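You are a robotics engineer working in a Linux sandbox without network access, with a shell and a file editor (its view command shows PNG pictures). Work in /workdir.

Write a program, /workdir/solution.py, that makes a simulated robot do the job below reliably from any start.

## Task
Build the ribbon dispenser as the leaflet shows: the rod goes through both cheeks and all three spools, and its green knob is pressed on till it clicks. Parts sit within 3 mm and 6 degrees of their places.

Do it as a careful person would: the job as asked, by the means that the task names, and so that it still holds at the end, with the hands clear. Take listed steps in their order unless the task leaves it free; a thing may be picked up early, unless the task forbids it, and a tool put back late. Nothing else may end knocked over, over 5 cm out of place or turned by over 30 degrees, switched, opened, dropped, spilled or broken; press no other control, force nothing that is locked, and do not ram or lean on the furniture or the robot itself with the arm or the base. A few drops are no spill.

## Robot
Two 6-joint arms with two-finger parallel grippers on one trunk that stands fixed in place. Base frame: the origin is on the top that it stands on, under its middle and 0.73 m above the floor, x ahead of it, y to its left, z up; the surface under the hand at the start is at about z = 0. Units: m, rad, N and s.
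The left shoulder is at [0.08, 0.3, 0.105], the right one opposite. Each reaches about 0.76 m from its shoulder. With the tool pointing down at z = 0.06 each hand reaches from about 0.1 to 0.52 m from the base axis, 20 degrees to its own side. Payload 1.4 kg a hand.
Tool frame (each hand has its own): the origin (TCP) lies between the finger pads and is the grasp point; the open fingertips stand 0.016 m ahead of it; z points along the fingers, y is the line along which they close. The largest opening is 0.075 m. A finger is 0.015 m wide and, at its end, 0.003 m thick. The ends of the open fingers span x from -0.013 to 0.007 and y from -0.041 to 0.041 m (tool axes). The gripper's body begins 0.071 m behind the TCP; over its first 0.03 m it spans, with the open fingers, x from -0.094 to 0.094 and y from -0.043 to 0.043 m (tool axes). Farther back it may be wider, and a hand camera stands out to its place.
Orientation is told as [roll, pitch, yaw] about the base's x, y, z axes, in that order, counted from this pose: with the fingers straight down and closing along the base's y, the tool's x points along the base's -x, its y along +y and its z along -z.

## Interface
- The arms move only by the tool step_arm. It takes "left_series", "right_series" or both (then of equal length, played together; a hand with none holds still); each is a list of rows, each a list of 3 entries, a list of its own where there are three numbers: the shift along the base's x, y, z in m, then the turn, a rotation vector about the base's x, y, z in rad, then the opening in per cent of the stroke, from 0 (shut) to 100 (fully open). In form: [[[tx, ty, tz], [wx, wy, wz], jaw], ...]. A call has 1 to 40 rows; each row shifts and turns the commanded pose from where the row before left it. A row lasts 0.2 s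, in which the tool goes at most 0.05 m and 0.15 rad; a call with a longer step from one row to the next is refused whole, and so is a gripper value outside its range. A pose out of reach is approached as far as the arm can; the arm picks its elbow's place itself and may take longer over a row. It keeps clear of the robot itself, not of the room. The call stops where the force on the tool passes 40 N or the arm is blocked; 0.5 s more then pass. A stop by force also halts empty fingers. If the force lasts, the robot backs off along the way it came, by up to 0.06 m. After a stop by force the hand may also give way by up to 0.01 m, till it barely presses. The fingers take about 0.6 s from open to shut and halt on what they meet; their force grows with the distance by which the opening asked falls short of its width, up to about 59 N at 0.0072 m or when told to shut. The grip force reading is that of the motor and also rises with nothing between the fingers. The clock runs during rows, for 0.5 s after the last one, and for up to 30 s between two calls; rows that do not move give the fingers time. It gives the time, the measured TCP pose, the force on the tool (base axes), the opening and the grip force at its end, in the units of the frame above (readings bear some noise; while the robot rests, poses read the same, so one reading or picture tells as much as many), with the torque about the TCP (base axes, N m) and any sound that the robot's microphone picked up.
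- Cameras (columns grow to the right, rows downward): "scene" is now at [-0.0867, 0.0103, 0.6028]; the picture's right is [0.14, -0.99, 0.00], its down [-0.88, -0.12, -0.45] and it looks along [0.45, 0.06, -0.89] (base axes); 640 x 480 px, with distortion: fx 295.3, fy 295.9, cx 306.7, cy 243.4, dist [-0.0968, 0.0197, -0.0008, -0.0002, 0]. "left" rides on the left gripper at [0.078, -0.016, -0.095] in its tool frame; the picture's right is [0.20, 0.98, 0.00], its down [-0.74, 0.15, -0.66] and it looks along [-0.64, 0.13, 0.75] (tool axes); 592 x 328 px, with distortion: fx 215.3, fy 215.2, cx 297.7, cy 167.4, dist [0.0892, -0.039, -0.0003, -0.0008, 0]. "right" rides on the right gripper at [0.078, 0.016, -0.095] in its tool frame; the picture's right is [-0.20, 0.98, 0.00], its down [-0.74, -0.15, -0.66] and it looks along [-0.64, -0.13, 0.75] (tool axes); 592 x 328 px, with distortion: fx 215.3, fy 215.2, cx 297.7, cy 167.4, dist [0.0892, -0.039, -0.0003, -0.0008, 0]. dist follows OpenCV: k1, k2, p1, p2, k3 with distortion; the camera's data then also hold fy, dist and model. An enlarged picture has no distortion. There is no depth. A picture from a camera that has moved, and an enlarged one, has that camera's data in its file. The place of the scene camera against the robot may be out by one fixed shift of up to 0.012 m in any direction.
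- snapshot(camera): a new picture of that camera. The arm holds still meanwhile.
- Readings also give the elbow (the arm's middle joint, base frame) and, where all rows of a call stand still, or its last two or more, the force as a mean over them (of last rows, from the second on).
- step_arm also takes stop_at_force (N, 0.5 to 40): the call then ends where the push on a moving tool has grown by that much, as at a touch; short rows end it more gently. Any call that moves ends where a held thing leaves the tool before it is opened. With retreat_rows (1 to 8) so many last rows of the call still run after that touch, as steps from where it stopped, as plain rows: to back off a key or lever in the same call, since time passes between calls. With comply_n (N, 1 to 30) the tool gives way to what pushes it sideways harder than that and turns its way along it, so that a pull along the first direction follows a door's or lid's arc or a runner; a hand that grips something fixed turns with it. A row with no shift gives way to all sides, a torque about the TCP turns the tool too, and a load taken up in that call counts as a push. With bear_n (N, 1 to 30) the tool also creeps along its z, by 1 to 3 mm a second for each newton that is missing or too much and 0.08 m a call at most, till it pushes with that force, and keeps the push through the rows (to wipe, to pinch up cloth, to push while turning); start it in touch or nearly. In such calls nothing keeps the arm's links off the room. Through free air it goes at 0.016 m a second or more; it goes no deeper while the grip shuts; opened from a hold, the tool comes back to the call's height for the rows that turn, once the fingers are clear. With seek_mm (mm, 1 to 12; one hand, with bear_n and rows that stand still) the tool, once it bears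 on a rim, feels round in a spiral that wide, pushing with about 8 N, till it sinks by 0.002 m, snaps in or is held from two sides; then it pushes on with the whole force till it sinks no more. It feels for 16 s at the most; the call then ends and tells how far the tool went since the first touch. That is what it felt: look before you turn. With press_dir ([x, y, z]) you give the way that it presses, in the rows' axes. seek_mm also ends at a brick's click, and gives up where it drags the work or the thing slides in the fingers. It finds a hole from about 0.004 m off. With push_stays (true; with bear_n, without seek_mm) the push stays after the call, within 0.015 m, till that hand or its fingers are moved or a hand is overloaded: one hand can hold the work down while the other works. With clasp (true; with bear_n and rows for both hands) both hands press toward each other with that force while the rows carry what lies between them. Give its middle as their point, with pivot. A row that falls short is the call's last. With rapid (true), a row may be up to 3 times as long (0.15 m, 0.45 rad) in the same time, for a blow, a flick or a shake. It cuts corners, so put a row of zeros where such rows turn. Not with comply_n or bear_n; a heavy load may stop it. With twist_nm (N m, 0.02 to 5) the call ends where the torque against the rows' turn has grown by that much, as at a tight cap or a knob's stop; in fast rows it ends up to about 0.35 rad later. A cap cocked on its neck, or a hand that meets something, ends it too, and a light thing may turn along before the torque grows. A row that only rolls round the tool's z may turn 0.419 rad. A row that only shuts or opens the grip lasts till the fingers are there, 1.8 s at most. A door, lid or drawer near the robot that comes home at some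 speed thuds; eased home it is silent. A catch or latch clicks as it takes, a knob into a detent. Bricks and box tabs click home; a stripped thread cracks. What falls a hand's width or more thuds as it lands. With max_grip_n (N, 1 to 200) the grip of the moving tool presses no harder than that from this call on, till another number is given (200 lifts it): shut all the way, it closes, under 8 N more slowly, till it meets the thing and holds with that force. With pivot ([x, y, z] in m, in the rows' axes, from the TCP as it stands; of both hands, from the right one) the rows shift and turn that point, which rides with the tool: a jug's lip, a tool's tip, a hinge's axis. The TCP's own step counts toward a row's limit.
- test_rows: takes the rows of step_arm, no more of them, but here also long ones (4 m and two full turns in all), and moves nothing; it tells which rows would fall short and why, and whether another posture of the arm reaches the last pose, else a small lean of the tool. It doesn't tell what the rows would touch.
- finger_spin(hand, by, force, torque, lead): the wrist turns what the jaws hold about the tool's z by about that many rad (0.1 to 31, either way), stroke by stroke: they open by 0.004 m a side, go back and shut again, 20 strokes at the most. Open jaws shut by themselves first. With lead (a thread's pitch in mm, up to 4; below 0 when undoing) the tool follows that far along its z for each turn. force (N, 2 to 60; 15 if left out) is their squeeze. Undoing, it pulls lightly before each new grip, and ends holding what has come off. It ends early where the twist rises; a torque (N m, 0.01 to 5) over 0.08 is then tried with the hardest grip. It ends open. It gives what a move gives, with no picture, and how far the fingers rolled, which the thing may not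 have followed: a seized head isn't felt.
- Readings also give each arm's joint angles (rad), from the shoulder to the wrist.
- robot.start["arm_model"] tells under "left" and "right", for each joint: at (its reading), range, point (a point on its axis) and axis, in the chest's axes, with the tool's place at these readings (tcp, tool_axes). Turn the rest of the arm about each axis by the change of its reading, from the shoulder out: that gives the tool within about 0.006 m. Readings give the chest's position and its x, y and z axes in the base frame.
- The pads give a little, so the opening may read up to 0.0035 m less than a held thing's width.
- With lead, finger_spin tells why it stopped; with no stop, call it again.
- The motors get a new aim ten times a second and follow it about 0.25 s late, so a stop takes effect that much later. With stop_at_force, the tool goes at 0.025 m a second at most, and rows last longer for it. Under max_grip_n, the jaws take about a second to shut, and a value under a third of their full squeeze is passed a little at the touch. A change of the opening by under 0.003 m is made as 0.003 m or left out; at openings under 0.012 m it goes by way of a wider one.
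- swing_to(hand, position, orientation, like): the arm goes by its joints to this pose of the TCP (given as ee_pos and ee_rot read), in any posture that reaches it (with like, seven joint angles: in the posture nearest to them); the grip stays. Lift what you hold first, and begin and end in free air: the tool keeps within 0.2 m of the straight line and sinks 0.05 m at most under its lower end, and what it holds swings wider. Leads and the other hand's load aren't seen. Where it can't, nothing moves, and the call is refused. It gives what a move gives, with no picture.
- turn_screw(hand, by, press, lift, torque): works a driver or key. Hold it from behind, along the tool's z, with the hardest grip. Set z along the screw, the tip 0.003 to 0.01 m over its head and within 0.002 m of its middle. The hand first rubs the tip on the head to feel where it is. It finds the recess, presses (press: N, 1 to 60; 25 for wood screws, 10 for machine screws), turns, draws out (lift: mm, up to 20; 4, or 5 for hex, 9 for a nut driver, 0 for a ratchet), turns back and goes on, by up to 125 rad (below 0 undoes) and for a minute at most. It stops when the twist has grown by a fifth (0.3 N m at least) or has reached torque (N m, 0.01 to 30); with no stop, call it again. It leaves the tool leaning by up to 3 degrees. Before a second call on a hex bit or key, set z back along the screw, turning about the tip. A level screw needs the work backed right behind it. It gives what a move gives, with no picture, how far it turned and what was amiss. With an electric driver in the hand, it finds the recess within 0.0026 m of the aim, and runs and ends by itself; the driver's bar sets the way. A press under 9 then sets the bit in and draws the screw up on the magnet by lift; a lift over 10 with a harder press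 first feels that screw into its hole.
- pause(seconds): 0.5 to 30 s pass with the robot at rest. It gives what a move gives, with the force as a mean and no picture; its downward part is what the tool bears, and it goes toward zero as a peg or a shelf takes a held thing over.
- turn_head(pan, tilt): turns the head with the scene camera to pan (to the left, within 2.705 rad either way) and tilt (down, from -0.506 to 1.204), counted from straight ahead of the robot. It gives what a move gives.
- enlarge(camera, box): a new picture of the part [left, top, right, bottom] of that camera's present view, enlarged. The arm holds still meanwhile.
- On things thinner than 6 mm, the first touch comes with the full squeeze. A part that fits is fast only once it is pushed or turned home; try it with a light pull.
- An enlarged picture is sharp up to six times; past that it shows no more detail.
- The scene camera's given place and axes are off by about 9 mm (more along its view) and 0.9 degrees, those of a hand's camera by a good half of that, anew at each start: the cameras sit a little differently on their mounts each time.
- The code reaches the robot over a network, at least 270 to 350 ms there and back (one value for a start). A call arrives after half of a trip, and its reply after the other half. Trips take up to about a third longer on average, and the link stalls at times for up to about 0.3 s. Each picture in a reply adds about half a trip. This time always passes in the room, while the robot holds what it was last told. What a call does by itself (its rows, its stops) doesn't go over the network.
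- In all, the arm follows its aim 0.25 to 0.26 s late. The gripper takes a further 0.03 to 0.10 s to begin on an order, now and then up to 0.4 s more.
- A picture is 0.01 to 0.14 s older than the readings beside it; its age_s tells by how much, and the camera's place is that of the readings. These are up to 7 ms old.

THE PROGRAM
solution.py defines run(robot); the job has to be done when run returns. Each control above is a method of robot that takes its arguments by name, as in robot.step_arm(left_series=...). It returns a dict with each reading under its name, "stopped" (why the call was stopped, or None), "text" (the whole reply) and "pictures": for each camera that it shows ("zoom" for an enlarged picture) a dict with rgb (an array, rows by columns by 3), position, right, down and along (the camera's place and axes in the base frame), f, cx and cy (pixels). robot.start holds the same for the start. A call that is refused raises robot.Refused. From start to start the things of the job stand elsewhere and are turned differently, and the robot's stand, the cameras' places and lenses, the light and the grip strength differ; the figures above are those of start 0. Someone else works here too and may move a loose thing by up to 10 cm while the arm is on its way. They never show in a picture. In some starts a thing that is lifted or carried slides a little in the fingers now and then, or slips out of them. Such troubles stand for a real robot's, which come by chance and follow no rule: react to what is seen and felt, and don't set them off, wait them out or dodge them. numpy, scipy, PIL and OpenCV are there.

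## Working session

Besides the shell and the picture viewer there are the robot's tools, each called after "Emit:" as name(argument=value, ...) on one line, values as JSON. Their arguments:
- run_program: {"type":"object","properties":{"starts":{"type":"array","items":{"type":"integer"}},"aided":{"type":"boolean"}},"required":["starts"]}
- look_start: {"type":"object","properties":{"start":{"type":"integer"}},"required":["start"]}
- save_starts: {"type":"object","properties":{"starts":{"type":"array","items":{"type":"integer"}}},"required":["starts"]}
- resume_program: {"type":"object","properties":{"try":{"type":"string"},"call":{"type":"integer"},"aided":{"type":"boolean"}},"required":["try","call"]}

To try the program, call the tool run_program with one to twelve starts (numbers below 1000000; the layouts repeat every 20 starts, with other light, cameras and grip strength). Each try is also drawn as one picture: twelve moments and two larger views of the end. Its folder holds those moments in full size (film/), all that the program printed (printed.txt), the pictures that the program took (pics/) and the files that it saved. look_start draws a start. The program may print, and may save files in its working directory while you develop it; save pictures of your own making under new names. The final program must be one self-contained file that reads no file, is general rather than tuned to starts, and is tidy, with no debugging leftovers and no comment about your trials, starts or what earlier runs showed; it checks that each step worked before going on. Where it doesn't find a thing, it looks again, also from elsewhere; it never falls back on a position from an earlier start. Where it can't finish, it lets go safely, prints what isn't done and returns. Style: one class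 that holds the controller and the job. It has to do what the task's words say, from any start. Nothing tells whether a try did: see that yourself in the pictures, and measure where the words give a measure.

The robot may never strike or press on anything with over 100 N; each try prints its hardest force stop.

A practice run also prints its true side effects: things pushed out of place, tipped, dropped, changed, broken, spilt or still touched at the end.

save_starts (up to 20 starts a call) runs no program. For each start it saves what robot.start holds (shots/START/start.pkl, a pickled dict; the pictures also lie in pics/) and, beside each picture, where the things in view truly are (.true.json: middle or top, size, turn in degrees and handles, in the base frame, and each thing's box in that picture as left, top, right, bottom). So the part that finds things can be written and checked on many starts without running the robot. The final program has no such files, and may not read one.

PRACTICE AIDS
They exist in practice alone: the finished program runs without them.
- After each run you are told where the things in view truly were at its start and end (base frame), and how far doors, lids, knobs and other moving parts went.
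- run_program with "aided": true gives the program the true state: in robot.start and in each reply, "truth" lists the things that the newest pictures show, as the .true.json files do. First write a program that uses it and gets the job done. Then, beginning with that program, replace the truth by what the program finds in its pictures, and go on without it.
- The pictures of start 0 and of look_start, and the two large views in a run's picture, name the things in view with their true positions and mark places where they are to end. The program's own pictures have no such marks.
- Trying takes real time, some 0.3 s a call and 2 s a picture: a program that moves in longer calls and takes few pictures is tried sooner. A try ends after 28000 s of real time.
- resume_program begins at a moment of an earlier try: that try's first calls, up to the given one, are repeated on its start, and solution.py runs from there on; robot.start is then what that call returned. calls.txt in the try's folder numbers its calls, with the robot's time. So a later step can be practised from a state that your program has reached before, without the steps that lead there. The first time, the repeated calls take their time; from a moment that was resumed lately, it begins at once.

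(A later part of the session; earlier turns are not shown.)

Emit:
run_program(starts=[240,241,242,243,244,245,246,247,248,249,250,251])

```text
start 240: the program ran to its end; ended at 897 s after 431 calls; force stops 0; side effects: none; picture: runs/046_start240/film.png
truly, at the start (base frame, m): dispenser base middle [0.227, -0.079, 0.018], turned 2.0 degrees; red ribbon spool middle [0.356, 0.065, 0.036], turned 90.0 degrees; yellow ribbon spool middle [0.357, 0.181, 0.036], turned 90.0 degrees; blue ribbon spool middle [0.357, 0.125, 0.036], turned 90.0 degrees; dispenser cheek middle [0.073, 0.086, 0.037], turned 31.0 degrees; dispenser cheek middle [0.117, 0.113, 0.037], turned 31.0 degrees; dispenser rod middle [0.279, -0.241, 0.023], turned -53.0 degrees; end knob middle [0.198, -0.208, 0.022], turned 130.0 degrees; letter l type block middle [0.27, 0.269, 0.012], turned -75.0 degrees; letter a type block middle [0.247, 0.338, 0.012], turned -71.0 degrees; dispenser leaflet middle [0.531, -0.163, 0.133], turned -88.0 degrees; rod rest middle [0.257, -0.253, 0.012], turned -56.0 degrees; letter u type block middle [0.292, 0.44, 0.012], turned -157.0 degrees; spool rest middle [0.357, 0.121, 0.009], turned -90.0 degrees; lock wedge middle [0.18, 0.265, 0.011], turned -77.0 degrees; letter t type block middle [0.167, 0.334, 0.012], turned -96.0 degrees
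truly, at the end (base frame, m): dispenser base middle [0.22, 0.022, 0.018], turned -91.0 degrees; red ribbon spool middle [0.22, 0.055, 0.048], turned 179.0 degrees; yellow ribbon spool middle [0.22, 0.016, 0.048], turned -23.0 degrees; blue ribbon spool middle [0.219, -0.019, 0.048], turned -1.0 degrees; dispenser cheek middle [0.219, -0.044, 0.04], turned -91.0 degrees; dispenser cheek middle [0.22, 0.087, 0.04], turned 89.0 degrees; dispenser rod middle [0.219, 0.016, 0.048], turned 179.0 degrees; end knob middle [0.22, 0.104, 0.048], turned 1.0 degrees; letter a type block middle [0.247, 0.338, 0.012], turned -71.0 degrees; letter u type block middle [0.292, 0.44, 0.012], turned -157.0 degrees; letter t type block middle [0.167, 0.334, 0.012], turned -96.0 degrees; lock wedge middle [0.18, 0.265, 0.011], turned -77.0 degrees; letter l type block middle [0.27, 0.269, 0.012], turned -75.0 degrees; letter h type block middle [0.293, 0.53, 0.012], turned -93.0 degrees; rod rest middle [0.257, -0.253, 0.012], turned -57.0 degrees; type leaflet middle [0.506, 0.559, 0.133], turned -87.0 degrees
The dispenser is built.

start 241: the program ran to its end; ended at 850 s after 389 calls; force stops 0; side effects: none; picture: runs/046_start241/film.png
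truly, at the start (base frame, m): dispenser base middle [0.187, 0.053, 0.018], turned -168.0 degrees; red ribbon spool middle [0.363, 0.119, 0.036], turned 82.0 degrees; yellow ribbon spool middle [0.38, 0.234, 0.036], turned 82.0 degrees; blue ribbon spool middle [0.372, 0.179, 0.036], turned 82.0 degrees; dispenser cheek middle [0.241, 0.211, 0.037], turned 33.0 degrees; dispenser cheek middle [0.284, 0.239, 0.037], turned 33.0 degrees; dispenser rod middle [0.385, -0.131, 0.023], turned -106.0 degrees; end knob middle [0.364, -0.046, 0.022], turned 77.0 degrees; spool rest middle [0.371, 0.175, 0.009], turned -98.0 degrees; slotted rack middle [0.263, 0.225, 0.008], turned -57.0 degrees; letter l type block middle [0.386, 0.463, 0.012], turned -84.0 degrees; rod rest middle [0.363, -0.12, 0.012], turned -110.0 degrees; lock wedge middle [0.296, 0.472, 0.011], turned -86.0 degrees; letter a type block middle [0.372, 0.535, 0.012], turned -80.0 degrees; letter t type block middle [0.293, 0.542, 0.012], turned -105.0 degrees; dispenser leaflet middle [0.593, 0.059, 0.133], turned -95.0 degrees
truly, at the end (base frame, m): dispenser base middle [0.224, 0.017, 0.018], turned -91.0 degrees; red ribbon spool middle [0.224, 0.051, 0.048], turned -157.0 degrees; yellow ribbon spool middle [0.224, 0.011, 0.048], turned -121.0 degrees; blue ribbon spool middle [0.224, -0.023, 0.048], turned -1.0 degrees; dispenser cheek middle [0.223, -0.049, 0.04], turned 89.0 degrees; dispenser cheek middle [0.225, 0.083, 0.04], turned 90.0 degrees; dispenser rod middle [0.224, 0.011, 0.048], turned 179.0 degrees; end knob middle [0.225, 0.099, 0.048], turned 0.0 degrees; lock wedge middle [0.296, 0.472, 0.011], turned -86.0 degrees; letter t type block middle [0.293, 0.542, 0.012], turned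 -105.0 degrees; letter l type block middle [0.386, 0.463, 0.012], turned -84.0 degrees; slotted rack middle [0.263, 0.225, 0.008], turned -57.0 degrees; letter a type block middle [0.372, 0.535, 0.012], turned -80.0 degrees; spool rest middle [0.371, 0.175, 0.009], turned -98.0 degrees; letter u type block middle [0.432, 0.629, 0.012], turned -166.0 degrees; rod rest middle [0.363, -0.12, 0.012], turned -110.0 degrees
The dispenser is built.

start 242: the program ran to its end; ended at 772 s after 375 calls; force stops 0; side effects: none; picture: runs/046_start242/film.png
truly, at the start (base frame, m): dispenser base middle [0.239, 0.089, 0.018], turned 20.0 degrees; red ribbon spool middle [0.387, 0.17, 0.036], turned 92.0 degrees; yellow ribbon spool middle [0.383, 0.286, 0.036], turned 92.0 degrees; blue ribbon spool middle [0.385, 0.23, 0.036], turned 92.0 degrees; dispenser cheek middle [0.242, 0.229, 0.037], turned 22.0 degrees; dispenser cheek middle [0.29, 0.249, 0.037], turned 22.0 degrees; dispenser rod middle [0.338, -0.146, 0.023], turned -94.0 degrees; end knob middle [0.299, -0.067, 0.022], turned 89.0 degrees; spool rest middle [0.385, 0.226, 0.009], turned -88.0 degrees; letter l type block middle [0.331, 0.414, 0.012], turned -77.0 degrees; slotted rack middle [0.266, 0.239, 0.008], turned -68.0 degrees; rod rest middle [0.314, -0.14, 0.012], turned -98.0 degrees; letter a type block middle [0.309, 0.483, 0.012], turned -73.0 degrees; dispenser leaflet middle [0.556, 0.045, 0.133], turned -86.0 degrees; letter u type block middle [0.357, 0.584, 0.012], turned -159.0 degrees; letter h type block middle [0.36, 0.674, 0.012], turned -95.0 degrees
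truly, at the end (base frame, m): dispenser base middle [0.216, 0.023, 0.018], turned -89.0 degrees; red ribbon spool middle [0.216, 0.057, 0.048], turned -116.0 degrees; yellow ribbon spool middle [0.216, 0.017, 0.048], turned -117.0 degrees; blue ribbon spool middle [0.217, -0.017, 0.048], turned -118.0 degrees; dispenser cheek middle [0.217, -0.043, 0.04], turned 91.0 degrees; dispenser cheek middle [0.215, 0.088, 0.04], turned 91.0 degrees; dispenser rod middle [0.216, 0.017, 0.048], turned 1.0 degrees; end knob middle [0.215, 0.105, 0.048], turned -179.0 degrees; lock wedge middle [0.241, 0.412, 0.011], turned -79.0 degrees; letter t type block middle [0.229, 0.481, 0.012], turned -98.0 degrees; letter l type block middle [0.331, 0.414, 0.012], turned -77.0 degrees; letter a type block middle [0.309, 0.483, 0.012], turned -73.0 degrees; slotted rack middle [0.266, 0.239, 0.008], turned -67.0 degrees; letter u type block middle [0.357, 0.584, 0.012], turned -159.0 degrees; spool rest middle [0.385, 0.227, 0.009], turned -88.0 degrees; rod rest middle [0.314, -0.14, 0.012], turned -98.0 degrees
The dispenser is built.

start 243: the program ran to its end; ended at 792 s after 376 calls; force stops 0; side effects: none; picture: runs/046_start243/film.png
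truly, at the start (base frame, m): dispenser base middle [0.186, 0.002, 0.018], turned 51.0 degrees; red ribbon spool middle [0.328, 0.166, 0.036], turned 83.0 degrees; yellow ribbon spool middle [0.342, 0.281, 0.036], turned 83.0 degrees; blue ribbon spool middle [0.335, 0.225, 0.036], turned 83.0 degrees; dispenser cheek middle [0.157, 0.181, 0.037], turned 4.0 degrees; dispenser cheek middle [0.209, 0.185, 0.037], turned 4.0 degrees; dispenser rod middle [0.383, -0.165, 0.023], turned -76.0 degrees; end knob middle [0.322, -0.102, 0.022], turned 107.0 degrees; spool rest middle [0.335, 0.221, 0.009], turned -97.0 degrees; rod rest middle [0.358, -0.167, 0.012], turned -79.0 degrees; letter l type block middle [0.263, 0.394, 0.012], turned -75.0 degrees; letter a type block middle [0.239, 0.463, 0.012], turned -71.0 degrees; slotted rack middle [0.183, 0.183, 0.008], turned -86.0 degrees; dispenser leaflet middle [0.524, 0.041, 0.133], turned -85.0 degrees; letter t type block middle [0.159, 0.458, 0.012], turned -96.0 degrees; letter u type block middle [0.283, 0.566, 0.012], turned -157.0 degrees
truly, at the end (base frame, m): dispenser base middle [0.222, 0.018, 0.018], turned -90.0 degrees; red ribbon spool middle [0.222, 0.051, 0.048], turned -180.0 degrees; yellow ribbon spool middle [0.222, 0.012, 0.048], turned -45.0 degrees; blue ribbon spool middle [0.222, -0.022, 0.048], turned 0.0 degrees; dispenser cheek middle [0.222, -0.048, 0.04], turned 90.0 degrees; dispenser cheek middle [0.222, 0.083, 0.04], turned 90.0 degrees; dispenser rod middle [0.222, 0.012, 0.048], turned -180.0 degrees; end knob middle [0.222, 0.1, 0.048], turned -180.0 degrees; lock wedge middle [0.173, 0.389, 0.011], turned -77.0 degrees; letter l type block middle [0.263, 0.394, 0.012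], turned -75.0 degrees; letter a type block middle [0.239, 0.463, 0.012], turned -71.0 degrees; letter t type block middle [0.159, 0.458, 0.012], turned -96.0 degrees; letter u type block middle [0.283, 0.566, 0.012], turned -157.0 degrees; spool rest middle [0.335, 0.221, 0.009], turned -97.0 degrees; slotted rack middle [0.183, 0.183, 0.008], turned -86.0 degrees; rod rest middle [0.358, -0.167, 0.012], turned -79.0 degrees
The dispenser is built.

start 244: the program did not end by itself; ended at 25 s after 20 calls; force stops 0; side effects: none; picture: runs/046_start244/film.png
truly, at the start (base frame, m): dispenser base middle [0.257, -0.007, 0.018], turned 53.0 degrees; red ribbon spool middle [0.4, 0.036, 0.036], turned 96.0 degrees; yellow ribbon spool middle [0.388, 0.151, 0.036], turned 96.0 degrees; blue ribbon spool middle [0.394, 0.095, 0.036], turned 96.0 degrees; dispenser cheek middle [0.222, 0.176, 0.037], turned 6.0 degrees; dispenser cheek middle [0.273, 0.181, 0.037], turned 6.0 degrees; dispenser rod middle [0.344, -0.237, 0.023], turned -66.0 degrees; end knob middle [0.273, -0.185, 0.022], turned 117.0 degrees; letter l type block middle [0.338, 0.296, 0.012], turned -74.0 degrees; letter a type block middle [0.313, 0.364, 0.012], turned -70.0 degrees; rod rest middle [0.319, -0.242, 0.012], turned -70.0 degrees; lock wedge middle [0.248, 0.289, 0.011], turned -76.0 degrees; letter t type block middle [0.233, 0.358, 0.012], turned -95.0 degrees; letter u type block middle [0.355, 0.467, 0.012], turned -156.0 degrees; slotted rack middle [0.248, 0.179, 0.008], turned -84.0 degrees; spool rest middle [0.394, 0.091, 0.009], turned -84.0 degrees
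truly, at the end (base frame, m): dispenser base middle [0.257, -0.007, 0.018], turned 53.0 degrees; red ribbon spool middle [0.4, 0.036, 0.036], turned 96.0 degrees; yellow ribbon spool middle [0.388, 0.151, 0.036], turned 96.0 degrees; blue ribbon spool middle [0.394, 0.095, 0.036], turned 96.0 degrees; dispenser cheek middle [0.222, 0.176, 0.037], turned 6.0 degrees; dispenser cheek middle [0.273, 0.181, 0.037], turned 6.0 degrees; dispenser rod middle [0.344, -0.237, 0.023], turned -66.0 degrees; end knob middle [0.273, -0.185, 0.022], turned 117.0 degrees; spool rest middle [0.394, 0.091, 0.009], turned -84.0 degrees; slotted rack middle [0.248, 0.179, 0.008], turned -84.0 degrees; rod rest middle [0.319, -0.242, 0.012], turned -70.0 degrees; lock wedge middle [0.248, 0.289, 0.011], turned -76.0 degrees; letter l type block middle [0.338, 0.296, 0.012], turned -74.0 degrees; dispenser leaflet middle [0.595, -0.151, 0.133], turned -89.0 degrees; letter t type block middle [0.233, 0.358, 0.012], turned -95.0 degrees; letter a type block middle [0.313, 0.364, 0.012], turned -70.0 degrees

start 245: the program ran to its end; ended at 891 s after 424 calls; force stops 0; side effects: none; picture: runs/046_start245/film.png
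truly, at the start (base frame, m): dispenser base middle [0.238, -0.103, 0.018], turned 35.0 degrees; red ribbon spool middle [0.425, 0.031, 0.036], turned 102.0 degrees; yellow ribbon spool middle [0.401, 0.145, 0.036], turned 102.0 degrees; blue ribbon spool middle [0.412, 0.09, 0.036], turned 102.0 degrees; dispenser cheek middle [0.158, 0.177, 0.037], turned -19.0 degrees; dispenser cheek middle [0.207, 0.161, 0.037], turned -19.0 degrees; dispenser rod middle [0.333, -0.335, 0.023], turned -76.0 degrees; end knob middle [0.271, -0.272, 0.022], turned 107.0 degrees; letter l type block middle [0.365, 0.283, 0.012], turned -77.0 degrees; letter a type block middle [0.343, 0.353, 0.012], turned -73.0 degrees; rod rest middle [0.308, -0.337, 0.012], turned -79.0 degrees; lock wedge middle [0.275, 0.281, 0.011], turned -79.0 degrees; letter t type block middle [0.264, 0.351, 0.012], turned -98.0 degrees; letter u type block middle [0.391, 0.454, 0.012], turned -159.0 degrees; spool rest middle [0.413, 0.086, 0.009], turned -78.0 degrees; letter h type block middle [0.395, 0.544, 0.012], turned -95.0 degrees
truly, at the end (base frame, m): dispenser base middle [0.219, 0.007, 0.018], turned -90.0 degrees; red ribbon spool middle [0.219, 0.041, 0.048], turned -180.0 degrees; yellow ribbon spool middle [0.219, 0.001, 0.048], turned -180.0 degrees; blue ribbon spool middle [0.219, -0.033, 0.048], turned 0.0 degrees; dispenser cheek middle [0.219, 0.073, 0.04], turned 90.0 degrees; dispenser cheek middle [0.219, -0.059, 0.04], turned 90.0 degrees; dispenser rod middle [0.219, 0.002, 0.048], turned 180.0 degrees; end knob middle [0.219, 0.09, 0.048], turned 0.0 degrees; letter t type block middle [0.264, 0.351, 0.012], turned -98.0 degrees; rod rest middle [0.309, -0.337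, 0.012], turned -79.0 degrees; lock wedge middle [0.275, 0.281, 0.011], turned -79.0 degrees; letter a type block middle [0.343, 0.353, 0.012], turned -73.0 degrees; letter u type block middle [0.391, 0.454, 0.012], turned -159.0 degrees; letter l type block middle [0.365, 0.283, 0.012], turned -77.0 degrees; letter h type block middle [0.395, 0.544, 0.012], turned -95.0 degrees; slotted rack middle [0.181, 0.17, 0.008], turned -108.0 degrees
The dispenser is built.

start 246: the program ran to its end; ended at 1139 s after 493 calls; force stops 0; side effects: none; picture: runs/046_start246/film.png
truly, at the start (base frame, m): dispenser base middle [0.266, 0.013, 0.018], turned 106.0 degrees; red ribbon spool middle [0.411, 0.036, 0.036], turned 93.0 degrees; yellow ribbon spool middle [0.405, 0.151, 0.036], turned 93.0 degrees; blue ribbon spool middle [0.408, 0.096, 0.036], turned 93.0 degrees; dispenser cheek middle [0.211, 0.186, 0.037], turned 4.0 degrees; dispenser cheek middle [0.263, 0.19, 0.037], turned 4.0 degrees; dispenser rod middle [0.426, -0.195, 0.023], turned -52.0 degrees; end knob middle [0.345, -0.163, 0.022], turned 131.0 degrees; letter l type block middle [0.337, 0.364, 0.012], turned -73.0 degrees; rod rest middle [0.404, -0.207, 0.012], turned -56.0 degrees; lock wedge middle [0.248, 0.357, 0.011], turned -75.0 degrees; letter a type block middle [0.312, 0.432, 0.012], turned -69.0 degrees; slotted rack middle [0.237, 0.188, 0.008], turned -86.0 degrees; spool rest middle [0.408, 0.092, 0.009], turned -87.0 degrees; letter u type block middle [0.353, 0.536, 0.012], turned -155.0 degrees; dispenser leaflet middle [0.601, -0.056, 0.133], turned -87.0 degrees
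truly, at the end (base frame, m): dispenser base middle [0.223, 0.018, 0.018], turned -90.0 degrees; red ribbon spool middle [0.224, 0.052, 0.048], turned 180.0 degrees; yellow ribbon spool middle [0.223, 0.012, 0.048], turned 180.0 degrees; blue ribbon spool middle [0.223, -0.022, 0.048], turned -179.0 degrees; dispenser cheek middle [0.223, -0.048, 0.04], turned 90.0 degrees; dispenser cheek middle [0.224, 0.084, 0.04], turned 90.0 degrees; dispenser rod middle [0.224, 0.013, 0.048], turned -1.0 degrees; end knob middle [0.224, 0.101, 0.048], turned 179.0 degrees; letter t type block middle [0.232, 0.426, 0.012], turned -94.0 degrees; lock wedge middle [0.248, 0.357, 0.011], turned -75.0 degrees; letter a type block middle [0.312, 0.432, 0.012], turned -69.0 degrees; letter l type block middle [0.337, 0.364, 0.012], turned -73.0 degrees; letter u type block middle [0.353, 0.536, 0.012], turned -155.0 degrees; slotted rack middle [0.237, 0.188, 0.008], turned -87.0 degrees; letter h type block middle [0.35, 0.626, 0.012], turned -91.0 degrees; rod rest middle [0.405, -0.206, 0.012], turned -56.0 degrees
Setback: the rod has left the hand.
The dispenser is built.

start 247: the program ran to its end; ended at 912 s after 447 calls; force stops 0; side effects: none; picture: runs/046_start247/film.png
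truly, at the start (base frame, m): dispenser base middle [0.212, -0.048, 0.018], turned -112.0 degrees; red ribbon spool middle [0.334, -0.041, 0.036], turned 81.0 degrees; yellow ribbon spool middle [0.351, 0.074, 0.036], turned 81.0 degrees; blue ribbon spool middle [0.343, 0.018, 0.036], turned 81.0 degrees; dispenser cheek middle [0.122, 0.134, 0.037], turned -15.0 degrees; dispenser cheek middle [0.172, 0.12, 0.037], turned -15.0 degrees; dispenser rod middle [0.23, -0.34, 0.023], turned -105.0 degrees; end knob middle [0.207, -0.255, 0.022], turned 78.0 degrees; letter a type block middle [0.299, 0.311, 0.012], turned -79.0 degrees; letter l type block middle [0.312, 0.24, 0.012], turned -83.0 degrees; rod rest middle [0.207, -0.329, 0.012], turned -109.0 degrees; letter u type block middle [0.358, 0.406, 0.012], turned -165.0 degrees; letter t type block middle [0.219, 0.319, 0.012], turned -104.0 degrees; lock wedge middle [0.223, 0.248, 0.011], turned -85.0 degrees; letter h type block middle [0.372, 0.495, 0.012], turned -101.0 degrees; type leaflet middle [0.586, 0.495, 0.133], turned -95.0 degrees
truly, at the end (base frame, m): dispenser base middle [0.24, 0.025, 0.018], turned -95.0 degrees; red ribbon spool middle [0.243, 0.059, 0.048], turned 175.0 degrees; yellow ribbon spool middle [0.24, 0.02, 0.048], turned 175.0 degrees; blue ribbon spool middle [0.237, -0.015, 0.048], turned 175.0 degrees; dispenser cheek middle [0.246, 0.091, 0.04], turned 85.0 degrees; dispenser cheek middle [0.235, -0.04, 0.04], turned 85.0 degrees; dispenser rod middle [0.24, 0.02, 0.048], turned 175.0 degrees; end knob middle [0.247, 0.108, 0.048], turned 175.0 degrees; letter t type block middle [0.219, 0.319, 0.012], turned -104.0 degrees; rod rest middle [0.207, -0.33,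 0.012], turned -109.0 degrees; letter a type block middle [0.299, 0.311, 0.012], turned -79.0 degrees; letter u type block middle [0.358, 0.406, 0.012], turned -165.0 degrees; lock wedge middle [0.223, 0.248, 0.011], turned -85.0 degrees; letter h type block middle [0.372, 0.495, 0.012], turned -101.0 degrees; letter l type block middle [0.312, 0.24, 0.012], turned -83.0 degrees; slotted rack middle [0.146, 0.128, 0.008], turned -105.0 degrees
The dispenser is built.

start 248: the program ran to its end; ended at 829 s after 392 calls; force stops 0; side effects: none; picture: runs/046_start248/film.png
truly, at the start (base frame, m): dispenser base middle [0.192, -0.125, 0.018], turned -30.0 degrees; red ribbon spool middle [0.342, 0.111, 0.036], turned 98.0 degrees; yellow ribbon spool middle [0.325, 0.226, 0.036], turned 98.0 degrees; blue ribbon spool middle [0.333, 0.17, 0.036], turned 98.0 degrees; dispenser cheek middle [0.121, 0.074, 0.037], turned 23.0 degrees; dispenser cheek middle [0.169, 0.094, 0.037], turned 23.0 degrees; dispenser rod middle [0.4, -0.203, 0.023], turned -74.0 degrees; end knob middle [0.337, -0.143, 0.022], turned 109.0 degrees; letter l type block middle [0.289, 0.281, 0.012], turned -73.0 degrees; rod rest middle [0.375, -0.206, 0.012], turned -78.0 degrees; letter a type block middle [0.262, 0.349, 0.012], turned -69.0 degrees; spool rest middle [0.334, 0.166, 0.009], turned -82.0 degrees; letter u type block middle [0.302, 0.453, 0.012], turned -155.0 degrees; lock wedge middle [0.199, 0.272, 0.011], turned -75.0 degrees; letter t type block middle [0.182, 0.341, 0.012], turned -94.0 degrees; letter h type block middle [0.299, 0.543, 0.012], turned -91.0 degrees
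truly, at the end (base frame, m): dispenser base middle [0.249, 0.018, 0.018], turned -89.0 degrees; red ribbon spool middle [0.248, 0.053, 0.048], turned -132.0 degrees; yellow ribbon spool middle [0.249, 0.013, 0.048], turned -173.0 degrees; blue ribbon spool middle [0.249, -0.022, 0.048], turned 1.0 degrees; dispenser cheek middle [0.25, -0.048, 0.04], turned -89.0 degrees; dispenser cheek middle [0.248, 0.084, 0.04], turned 91.0 degrees; dispenser rod middle [0.249, 0.013, 0.048], turned -179.0 degrees; end knob middle [0.248, 0.101, 0.048], turned -179.0 degrees; letter t type block middle [0.182, 0.341, 0.012], turned -94.0 degrees; letter a type block middle [0.262, 0.349, 0.012], turned -69.0 degrees; letter u type block middle [0.302, 0.453, 0.012], turned -155.0 degrees; lock wedge middle [0.199, 0.272, 0.011], turned -75.0 degrees; letter l type block middle [0.289, 0.281, 0.012], turned -73.0 degrees; letter h type block middle [0.299, 0.543, 0.012], turned -91.0 degrees; rod rest middle [0.377, -0.206, 0.012], turned -78.0 degrees; spool rest middle [0.334, 0.167, 0.009], turned -82.0 degrees
The dispenser is built.

start 249: the program ran to its end; ended at 823 s after 390 calls; force stops 0; side effects: none; picture: runs/046_start249/film.png
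truly, at the start (base frame, m): dispenser base middle [0.188, -0.015, 0.018], turned 134.0 degrees; red ribbon spool middle [0.399, 0.101, 0.036], turned 90.0 degrees; yellow ribbon spool middle [0.4, 0.217, 0.036], turned 90.0 degrees; blue ribbon spool middle [0.399, 0.161, 0.036], turned 90.0 degrees; dispenser cheek middle [0.19, 0.142, 0.037], turned 17.0 degrees; dispenser cheek middle [0.24, 0.157, 0.037], turned 17.0 degrees; dispenser rod middle [0.434, -0.122, 0.023], turned -69.0 degrees; end knob middle [0.366, -0.066, 0.022], turned 113.0 degrees; letter l type block middle [0.327, 0.357, 0.012], turned -73.0 degrees; spool rest middle [0.399, 0.157, 0.009], turned -90.0 degrees; letter a type block middle [0.301, 0.425, 0.012], turned -69.0 degrees; lock wedge middle [0.237, 0.349, 0.011], turned -75.0 degrees; rod rest middle [0.409, -0.126, 0.012], turned -73.0 degrees; slotted rack middle [0.215, 0.15, 0.008], turned -73.0 degrees; letter u type block middle [0.343, 0.528, 0.012], turned -155.0 degrees; dispenser leaflet middle [0.59, 0.067, 0.133], turned -82.0 degrees
truly, at the end (base frame, m): dispenser base middle [0.234, -0.001, 0.018], turned -90.0 degrees; red ribbon spool middle [0.234, 0.033, 0.048], turned -180.0 degrees; yellow ribbon spool middle [0.234, -0.007, 0.048], turned -9.0 degrees; blue ribbon spool middle [0.234, -0.041, 0.048], turned -180.0 degrees; dispenser cheek middle [0.235, -0.067, 0.04], turned 91.0 degrees; dispenser cheek middle [0.234, 0.065, 0.04], turned 90.0 degrees; dispenser rod middle [0.234, -0.006, 0.048], turned -180.0 degrees; end knob middle [0.234, 0.082, 0.048], turned -180.0 degrees; letter t type block middle [0.221, 0.418, 0.012], turned -94.0 degrees; lock wedge middle [0.237, 0.349, 0.011],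 turned -75.0 degrees; letter a type block middle [0.301, 0.425, 0.012], turned -69.0 degrees; letter l type block middle [0.327, 0.357, 0.012], turned -73.0 degrees; letter u type block middle [0.343, 0.528, 0.012], turned -155.0 degrees; letter h type block middle [0.34, 0.619, 0.012], turned -91.0 degrees; slotted rack middle [0.215, 0.15, 0.008], turned -73.0 degrees; spool rest middle [0.399, 0.157, 0.009], turned -90.0 degrees
The dispenser is built.

start 250: the program ran to its end; ended at 675 s after 342 calls; force stops 1, the hardest at 40 N; side effects: none; picture: runs/046_start250/film.png
truly, at the start (base frame, m): dispenser base middle [0.185, -0.059, 0.018], turned 41.0 degrees; red ribbon spool middle [0.402, 0.218, 0.036], turned 86.0 degrees; yellow ribbon spool middle [0.411, 0.334, 0.036], turned 86.0 degrees; blue ribbon spool middle [0.407, 0.278, 0.036], turned 86.0 degrees; dispenser cheek middle [0.253, 0.166, 0.037], turned -33.0 degrees; dispenser cheek middle [0.296, 0.137, 0.037], turned -33.0 degrees; dispenser rod middle [0.419, -0.204, 0.023], turned -93.0 degrees; end knob middle [0.379, -0.126, 0.022], turned 90.0 degrees; spool rest middle [0.406, 0.274, 0.009], turned -94.0 degrees; letter l type block middle [0.39, 0.392, 0.012], turned -84.0 degrees; rod rest middle [0.395, -0.198, 0.012], turned -97.0 degrees; lock wedge middle [0.3, 0.401, 0.011], turned -86.0 degrees; letter a type block middle [0.377, 0.464, 0.012], turned -80.0 degrees; slotted rack middle [0.275, 0.151, 0.008], turned -123.0 degrees; letter t type block middle [0.297, 0.472, 0.012], turned -105.0 degrees; letter u type block middle [0.436, 0.559, 0.012], turned -166.0 degrees
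truly, at the end (base frame, m): dispenser base middle [0.176, -0.051, 0.018], turned 41.0 degrees; red ribbon spool middle [0.402, 0.218, 0.036], turned 86.0 degrees; yellow ribbon spool middle [0.411, 0.334, 0.036], turned 86.0 degrees; blue ribbon spool middle [0.407, 0.278, 0.036], turned 86.0 degrees; dispenser cheek middle [0.253, 0.166, 0.037], turned -33.0 degrees; dispenser cheek middle [0.296, 0.137, 0.037], turned -33.0 degrees; dispenser rod middle [0.419, -0.204, 0.023], turned -93.0 degrees; end knob middle [0.379, -0.126, 0.022], turned 90.0 degrees; lock wedge middle [0.3, 0.401, 0.011], turned -86.0 degrees; letter t type block middle [0.297, 0.472, 0.012], turned -105.0 degrees; letter a type block middle [0.377, 0.464, 0.012], turned -80.0 degrees; letter l type block middle [0.39, 0.392, 0.012], turned -84.0 degrees; spool rest middle [0.406, 0.274, 0.009], turned -94.0 degrees; letter u type block middle [0.436, 0.559, 0.012], turned -166.0 degrees; rod rest middle [0.395, -0.198, 0.012], turned -97.0 degrees; slotted rack middle [0.275, 0.151, 0.008], turned -123.0 degrees
Setback: the fingers missed the base.
Setback: the fingers missed the base.
Setback: the fingers missed the base.
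Setback: the base has left the hand.
Setback: the fingers missed the base.
Setback: the fingers missed the base.
Setback: the fingers missed the base.
Setback: the base has left the hand.
Setback: the fingers missed the base.
Setback: the fingers missed the base.
Setback: the base has left the hand.
Setback: the fingers missed the base.
Setback: the fingers missed the base.
Setback: the fingers missed the base.
Not done: cheek 1, cheek 2, red, yellow, blue, rod, knob.

start 251: the program ran to its end; ended at 819 s after 391 calls; force stops 0; side effects: none; picture: runs/046_start251/film.png
truly, at the start (base frame, m): dispenser base middle [0.108, 0.113, 0.018], turned 4.0 degrees; red ribbon spool middle [0.386, 0.244, 0.036], turned 87.0 degrees; yellow ribbon spool middle [0.391, 0.36, 0.036], turned 87.0 degrees; blue ribbon spool middle [0.388, 0.304, 0.036], turned 87.0 degrees; dispenser cheek middle [0.24, 0.297, 0.037], turned -26.0 degrees; dispenser cheek middle [0.287, 0.275, 0.037], turned -26.0 degrees; dispenser rod middle [0.429, -0.054, 0.023], turned -69.0 degrees; end knob middle [0.36, 0.001, 0.022], turned 114.0 degrees; spool rest middle [0.388, 0.3, 0.009], turned -93.0 degrees; slotted rack middle [0.263, 0.286, 0.008], turned -116.0 degrees; letter l type block middle [0.338, 0.435, 0.012], turned -74.0 degrees; letter a type block middle [0.313, 0.503, 0.012], turned -70.0 degrees; dispenser leaflet middle [0.584, 0.121, 0.133], turned -88.0 degrees; rod rest middle [0.404, -0.058, 0.012], turned -72.0 degrees; letter t type block middle [0.233, 0.497, 0.012], turned -95.0 degrees; letter u type block middle [0.356, 0.607, 0.012], turned -156.0 degrees
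truly, at the end (base frame, m): dispenser base middle [0.218, 0.017, 0.018], turned -90.0 degrees; red ribbon spool middle [0.218, 0.052, 0.048], turned -115.0 degrees; yellow ribbon spool middle [0.218, 0.012, 0.048], turned -114.0 degrees; blue ribbon spool middle [0.218, -0.023, 0.048], turned 0.0 degrees; dispenser cheek middle [0.218, 0.083, 0.04], turned -90.0 degrees; dispenser cheek middle [0.219, -0.049, 0.04], turned -90.0 degrees; dispenser rod middle [0.218, 0.012, 0.048], turned -180.0 degrees; end knob middle [0.218, 0.1, 0.048], turned 180.0 degrees; lock wedge middle [0.249, 0.428, 0.011], turned -76.0 degrees; letter t type block middle [0.233, 0.497, 0.012], turned -95.0 degrees; letter l type block middle [0.338, 0.435, 0.012], turned -74.0 degrees; slotted rack middle [0.263, 0.286, 0.008], turned -116.0 degrees; letter a type block middle [0.313, 0.503, 0.012], turned -70.0 degrees; spool rest middle [0.388, 0.3, 0.009], turned -93.0 degrees; letter u type block middle [0.356, 0.607, 0.012], turned -156.0 degrees; letter h type block middle [0.354, 0.697, 0.012], turned -92.0 degrees
The dispenser is built.
```

```bash
cd /workdir; ls runs/046_start244 runs/046_start244/pics; cat runs/046_start244/printed.txt; cat runs/046_start244/calls.txt | cut -c1-300; echo; cut -c1-220 runs/046_start250/calls.txt | head -80
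```

```text
runs/046_start244:
calls.txt
film
film.png
pics
printed.txt
solution.py

runs/046_start244/pics:
000_left.json
000_left.png
000_right.json
000_right.png
000_scene.json
000_scene.png
003_scene.json
003_scene.png
004_zoom.json
004_zoom.png
005_zoom.json
005_zoom.png
006_zoom.json
006_zoom.png
007_zoom.json
007_zoom.png
008_scene.json
008_scene.png
009_zoom.json
009_zoom.png
010_scene.json
010_scene.png
011_zoom.json
011_zoom.png
012_scene.json
012_scene.png
013_zoom.json
013_zoom.png
014_scene.json
014_scene.png
015_zoom.json
015_zoom.png
016_scene.json
016_scene.png
021_zoom.json
021_zoom.png
1 1.5 s turn_head
2 4.4 s step_arm
3 4.8 s snapshot
4 5.6 s enlarge
5 6.1 s enlarge
6 6.7 s enlarge
7 7.3 s enlarge
8 8.0 s snapshot
9 8.6 s enlarge
10 9.9 s snapshot
11 10.5 s enlarge
12 12.0 s snapshot
13 12.6 s enlarge
14 13.9 s snapshot
15 14.6 s enlarge
16 16.4 s snapshot
17 17.1 s test_rows
18 21.8 s step_arm
19 23.9 s step_arm
20 24.4 s enlarge

1 1.4 s turn_head
2 4.1 s step_arm
3 4.4 s snapshot
4 5.1 s enlarge
5 5.5 s enlarge
6 6.0 s enlarge
7 6.5 s enlarge
8 7.1 s snapshot
9 7.7 s enlarge
10 8.8 s snapshot
11 9.4 s enlarge
12 10.7 s snapshot
13 11.3 s enlarge
14 12.6 s snapshot
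15 13.2 s enlarge
16 14.8 s snapshot
17 15.5 s test_rows
18 20.3 s step_arm
19 22.3 s step_arm
20 22.6 s enlarge
21 23.1 s enlarge
22 27.1 s step_arm
23 27.4 s enlarge
24 31.3 s step_arm
25 33.3 s step_arm
26 34.4 s step_arm
27 35.4 s step_arm
28 37.2 s step_arm
29 39.3 s step_arm
30 40.7 s step_arm
31 42.2 s step_arm
32 44.0 s step_arm
33 49.1 s step_arm
34 51.2 s step_arm
35 51.8 s enlarge
36 53.5 s enlarge
37 55.1 s enlarge
38 57.2 s enlarge
39 59.1 s snapshot
40 60.3 s test_rows
41 65.3 s step_arm
42 67.8 s step_arm
43 68.3 s enlarge
44 69.0 s enlarge
45 73.2 s step_arm
46 73.9 s enlarge
47 78.3 s step_arm
48 80.8 s step_arm
49 82.0 s step_arm
50 83.2 s step_arm
51 85.0 s step_arm
52 87.1 s step_arm
53 88.3 s step_arm
54 90.3 s step_arm
55 92.3 s step_arm
56 97.2 s step_arm
57 99.0 s step_arm
58 99.5 s enlarge
59 100.6 s enlarge
60 101.8 s enlarge
61 102.9 s enlarge
62 104.0 s snapshot
63 104.9 s test_rows
64 109.7 s step_arm
65 112.1 s step_arm
66 112.6 s enlarge
67 113.2 s enlarge
68 117.1 s step_arm
69 117.8 s enlarge
70 122.6 s step_arm
71 124.8 s step_arm
72 126.1 s step_arm
73 127.3 s step_arm
74 129.2 s step_arm
75 131.0 s step_arm
76 132.3 s step_arm
77 134.0 s step_arm
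78 135.9 s step_arm
79 140.8 s step_arm
80 142.7 s step_arm
```

View /workdir/runs/046_start250/film.png

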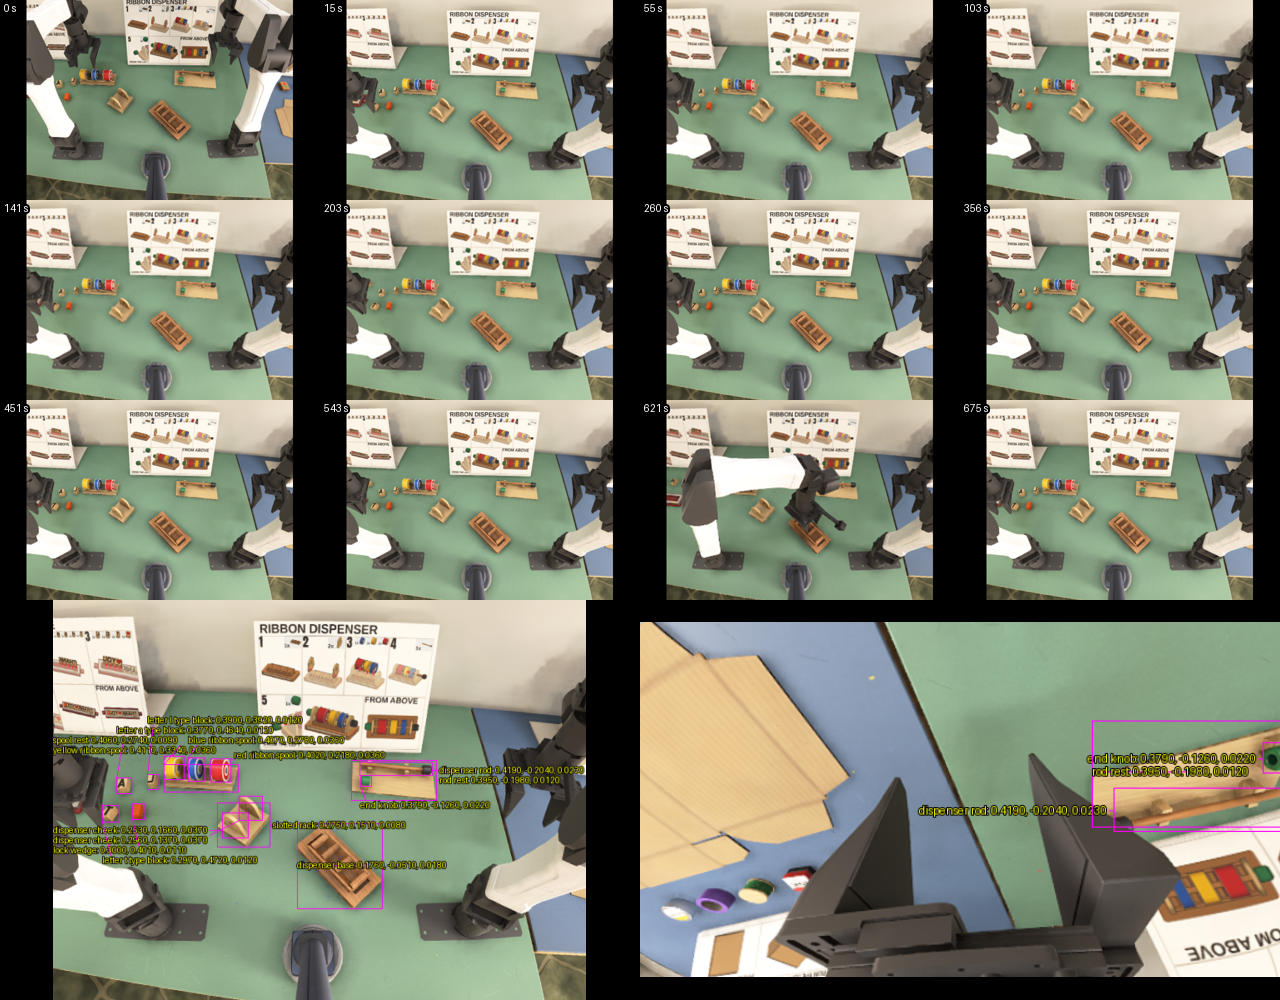

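View /workdir/runs/046_start244/film.png

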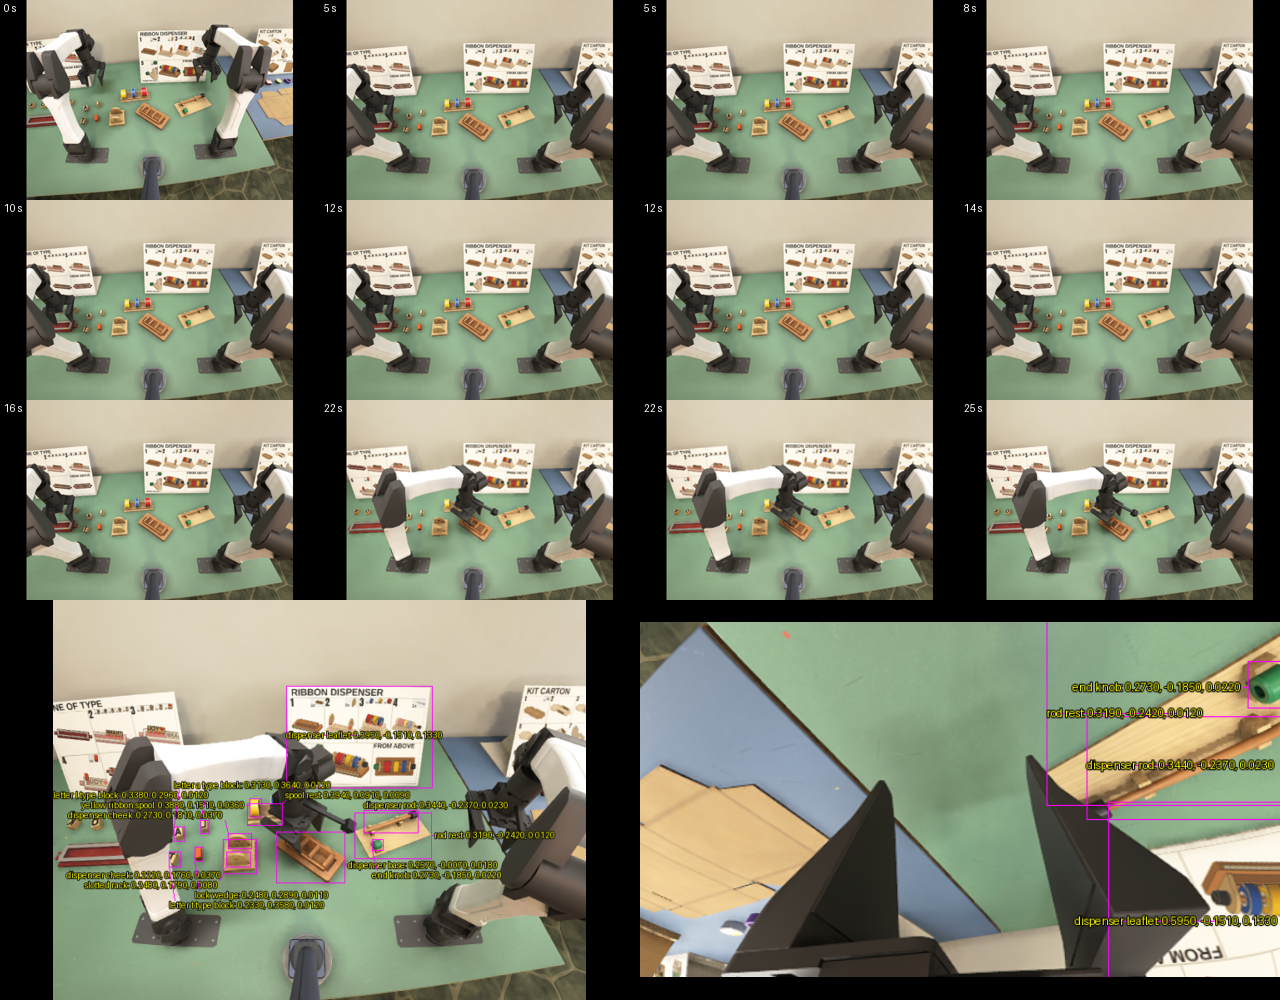

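```bash
cd /workdir && grep -n "    def " src/g_control.py; ls dev; cat dev/hooks.py | head -120
```

```text
11:    def __init__(self, robot):
34:    def read_pose(self, hand):
38:    def angles(self, hand):
41:    def gap(self, hand):
44:    def error_effect(self, hand, angles):
48:    def follow_readings(self):
57:    def learn_errors(self, name):
65:    def aims(self, hand, poses):
77:    def commands(self, hand, path, pace, shake):
91:    def rows(self, hand, poses):
95:    def move(self, paths, pace=0.03, shake=0.0, **options):
115:    def route(self, hand, goal, height=0.115):
128:    def meets_body(self, hand, goal):
139:    def park(self, *hands):
149:    def watch(self, hand):
161:    def scene(self):
165:    def view(self, camera, points=None, margin=0.015):
174:    def calibrate(self, pan):
196:    def family(self, root):
199:    def apart_from(self, name):
203:    def fit_board(self, board, guess, turns, view):
223:    def find_board(self, board, camera):
237:    def survey(self):
255:    def lock_part(self, views, part):
266:    def look(self, cameras, root, *parts):
304:    def lose(self, part):
309:    def fit_seated(self, part, camera, holder, place, play):
321:    def find_part(self, part, camera, news):
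350:    def lookouts(self, near):
362:    def find(self, thing):
377:    def strays(self):
393:    def take_stock(self):
407:    def easiest(self, hand, name, poses, grip, opening, room=MM / 2):
426:    def bulk(self, hand, opening):
431:    def takes(self, name, start, hands, final):
447:    def best_carry(self, name, takes, goal):
459:    def holds(self, hand):
463:    def go(self, hand, path, pace=0.03, **options):
471:    def settle(self, hand, pose, shake=0.014):
478:    def set_fingers(self, hand, opening, **options):
482:    def grasp(self, name, carry):
496:    def sight_loose(self, hand, part):
516:    def pick(self, name, carry):
523:        def aim(lift):
526:        def height():
555:    def tool_for(self, hand, pose):
559:    def release(self, *hands):
569:    def draw_rack_out(self):
573:        def room(cheek, shift=0):
595:    def obstacles(self, names):
605:    def base_move(self, start, end, obstacles):
627:    def place_base(self):
649:    def in_base(self, name):
652:    def stations(self, name):
665:    def lift(self, name, carry):
671:    def set_down(self, hand, holder, place):
688:    def bring_near(self, name, goal, hands):
708:    def best_pass(self, name, goal):
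734:    def look_across(self, giver, taker):
746:    def pass_over(self, name, seat):
752:        def aim(short):
773:    def fetch(self, name, seat, hands):
787:    def lower_cheek(self, hand, holder, seat):
792:        def poses(*stops):
805:    def insert(self, hand, holder, seat, cameras):
829:    def rod_at(self, tip, aside=(0, 0)):
837:    def rod_tip(self):
841:    def slide(self, hand, pose_at, start, end, aside):
846:    def slide_rod(self, tip, aside=(0, 0), cameras=("scene", "left")):
852:    def push_rod(self):
870:    def rod_entered(self):
874:    def hold_rod(self):
883:    def thread_rod(self):
901:    def knob_at(self, depth, aside=(0, 0)):
906:    def knob_depth(self):
910:    def keep_rod_home(self):
916:    def slip_knob_on(self):
933:    def squeeze(self):
954:    def press_knob(self):
970:    def missing(self):
976:    def add_part(self, name):
988:    def misfits(self):
1005:    def put_back(self, hand, by_sight):
1024:    def lower_load(self, hand):
1032:    def let_go(self):
1056:    def work(self):
__pycache__
bench.py
bench_make.py
build.py
bv.py
ctl.py
e.py
e1.py
e2.py
e3.py
e4.py
e5.py
e6.py
ed.py
hooks.py
kin.py
l.sh
lb_make.py
lb_make28.py
lb_neg.py
lb_run.py
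lib.py
mont.py
pfit.py
picmap.py
pmodels.py
r_a.py
r_b.py
r_c.py
r_d.py
r_dc.py
r_drop.py
r_probe.py
r_probe2.py
r_survey.py
rod.sh
s.sh
seq.py
t1.py
t10.py
t11.py
t12.py
t13.py
t14.py
t2.py
t20.py
t21.py
t22.py
t23.py
t24.py
t25.py
t3.py
t30.py
t31.py
t32.py
t4.py
t40.py
t41.py
t42.py
t43.py
t44.py
t45.py
t46.py
t5.py
t50.py
t51.py
t52.py
t53.py
t54.py
t6.py
t60.py
t61.py
t62.py
t7.py
t70.py
t71.py
t72.py
t73.py
t74.py
t8.py
t80.py
t81.py
t82.py
t83.py
t84.py
t85.py
t86.py
t87.py
t9.py
v.py


# ================================================================ development hooks
import pickle as _pickle, time as _time, os as _os
np.set_printoptions(precision=2, suppress=True, linewidth=220)
DEV = SimpleNamespace(log=None, calls=0, t=0.0, truth={}, job=None, quiet=False, drop=None)
TRUE_NAMES = {"dispenser base": "base", "dispenser rod": "rod", "end knob": "knob", "red ribbon spool": "red",
              "yellow ribbon spool": "yellow", "blue ribbon spool": "blue", "slotted rack": "rack"}


def note(*a):
    if DEV.log is None:
        print(*a)
    else:
        print(f"[{DEV.calls} {DEV.t:.0f}]", *a, file=DEV.log, flush=True)


def show(tw):
    return "(%.1f %.1f %.1f | %.1f %.1f %.1f)" % (*(tw[:3] / MM), *(tw[3:] / DEG))


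def draw(view, things, scene, s=1):
    im = cv2.resize(view.rgb, None, fx=s, fy=s, interpolation=cv2.INTER_CUBIC)
    for t in things:
        e = visible_edges(view, [t], scene, 3, 1500)
        if not len(e.points):
            continue
        off, cl = find_edges(view, e, 2.5)
        for p, o, c in zip(e.pixels, off, cl):
            q = ((p + .5) * s - .5) * 16
            cv2.circle(im, (int(q[0]), int(q[1])), 12, (0, 255, 255) if abs(o) < 1.3 and c > .2 else (255, 0, 255), -1, cv2.LINE_AA, 4)
    return im


class Spy:
    def __init__(s, robot):
        s._r, s.start, s.Refused = robot, robot.start, robot.Refused
        s._truth(robot.start)

    def _truth(s, r):
        if r.get("truth"):
            d = {}
            for t in r["truth"]:
                d.setdefault(TRUE_NAMES.get(t["name"], t["name"]), []).append(dict(t, call=DEV.calls))
            DEV.truth.update(d)

    def __getattr__(s, name):
        def call(**k):
            cut = name == "step_arm" and DEV.drop is not None and DEV.drop(k)
            r = getattr(s._r, name)(**k)
            if cut:
                r["stopped"] = "injected drop"
            DEV.calls += 1
            DEV.t = r.get("t", DEV.t)
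            s._truth(r)
            with open("trace.pkl", "ab") as f:
                _pickle.dump((DEV.calls, name, k, {a: b for a, b in r.items() if a != "pictures"}), f)
            for p in r.get("pictures", {}).values():
                p["call"] = DEV.calls
            if name == "test_rows" and "every row" not in r["text"]:
                note("  test", r["text"][:200])
            if name == "step_arm":
                opts = {a: b for a, b in k.items() if "series" not in a}
                hands = [h for h in HANDS if h + "_series" in k]
                extra = [l for l in r["text"].split("\n") if l.strip() and l.split(":")[0] not in r]
                extra += ["STOP " + l[45:] for l in r["text"].split("\n") if "out of reach" in l]
                extra += [f"{a}: {b}" for a, b in r.items() if not a.startswith(("left", "right", "chest", "head", "t", "pictures", "stopped"))]
                note("  step", len(k[hands[0] + "_series"]), opts or "", *["%s %s F%s g%.1f/%.0f" % (h[0], np.array(r[h + "_ee_pos"]) * 1e3, np.array(r[h + "_ft_force"]), r[h + "_finger_gap"] * 1e3, r[h + "_grasp_force"]) for h in hands],
                     "STOP " + r["stopped"] if r["stopped"] else "", *extra)
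            return r
        return call


_make_view = make_view


def make_view(picture, camera):
    v = _make_view(picture, camera)
    v.call = picture.get("call", 0)
    return v


MIDDLE = {"rod": (-76, 0, 0), "base": (0, 0, 17.5), "rod rest": (0, 0, 12), "spool rest": (0, 0, 9), "rack": (0, 0, 7.5), "cheek 1": (0, 0, -7.9), "cheek 2": (0, 0, -7.9)}


def trace_text(e):
    import traceback
    return '' if isinstance(e, RuntimeError) else traceback.format_exc()


def versus(thing, age=3):
    ts = DEV.truth.get("dispenser cheek" if thing.name in CHEEKS else thing.name)
    if not ts or DEV.calls - ts[0]["call"] > age:
        return ""
    p = apply(where(thing), np.array(MIDDLE.get(thing.name, (0, 0, 0))) * MM)
    t = min(ts, key=lambda t: np.linalg.norm(p - t["centre"]))
    extra = " y%.1f" % wrap(heading(where(thing)[:3, 0]) / DEG - t["yaw"], 360 if thing.name == "base" else 90) if thing.name in (*BOARDS, *CHEEKS) else ""
    return "(%.1f %.1f %.1f%s%s)" % (*((p - t["centre"]) / MM), extra, " t%d" % t["tilt"] if t["tilt"] % 90 else "")


def fit_report(views, things, scene):
    if DEV.log is not None:
        for v in views:
            cv2.imwrite(f"fit/{v.call:03d}.jpg", draw(v, things, scene)[:, :, ::-1], [cv2.IMWRITE_JPEG_QUALITY, 88])
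    return " ".join(["  fit", ",".join(f"{v.camera.name[0]}{v.call}" for v in views), *["%s:%s%s" % (t.name.replace("cheek ", "c"), ",".join("%d" % (100 * a / b) if b > 9 else "-" for a, b in t.seen_by.values()), versus(t)) for t in things]])


def dump_state(job, path, extra=None):
    for v in job.stand.views * (job.overview is not None):
        v.layers.clear(); v.smooth = v.rgb = None
    if job.overview is not None:
        job.overview.layers.clear()
    names = {id(v): k for k, v in job.shapes.items() if isinstance(k, str)}
    with open(path, "wb") as f:
        p = _pickle.Pickler(f); p.persistent_id = lambda o: names.get(id(o))
        p.dump(dict({k: v for k, v in job.__dict__.items() if k not in ("robot", "shapes") + ("overview",) * ("look" in path)}, extra=extra))


def load_state(path, robot=None):
    job = DispenserBuilder.__new__(DispenserBuilder)
```

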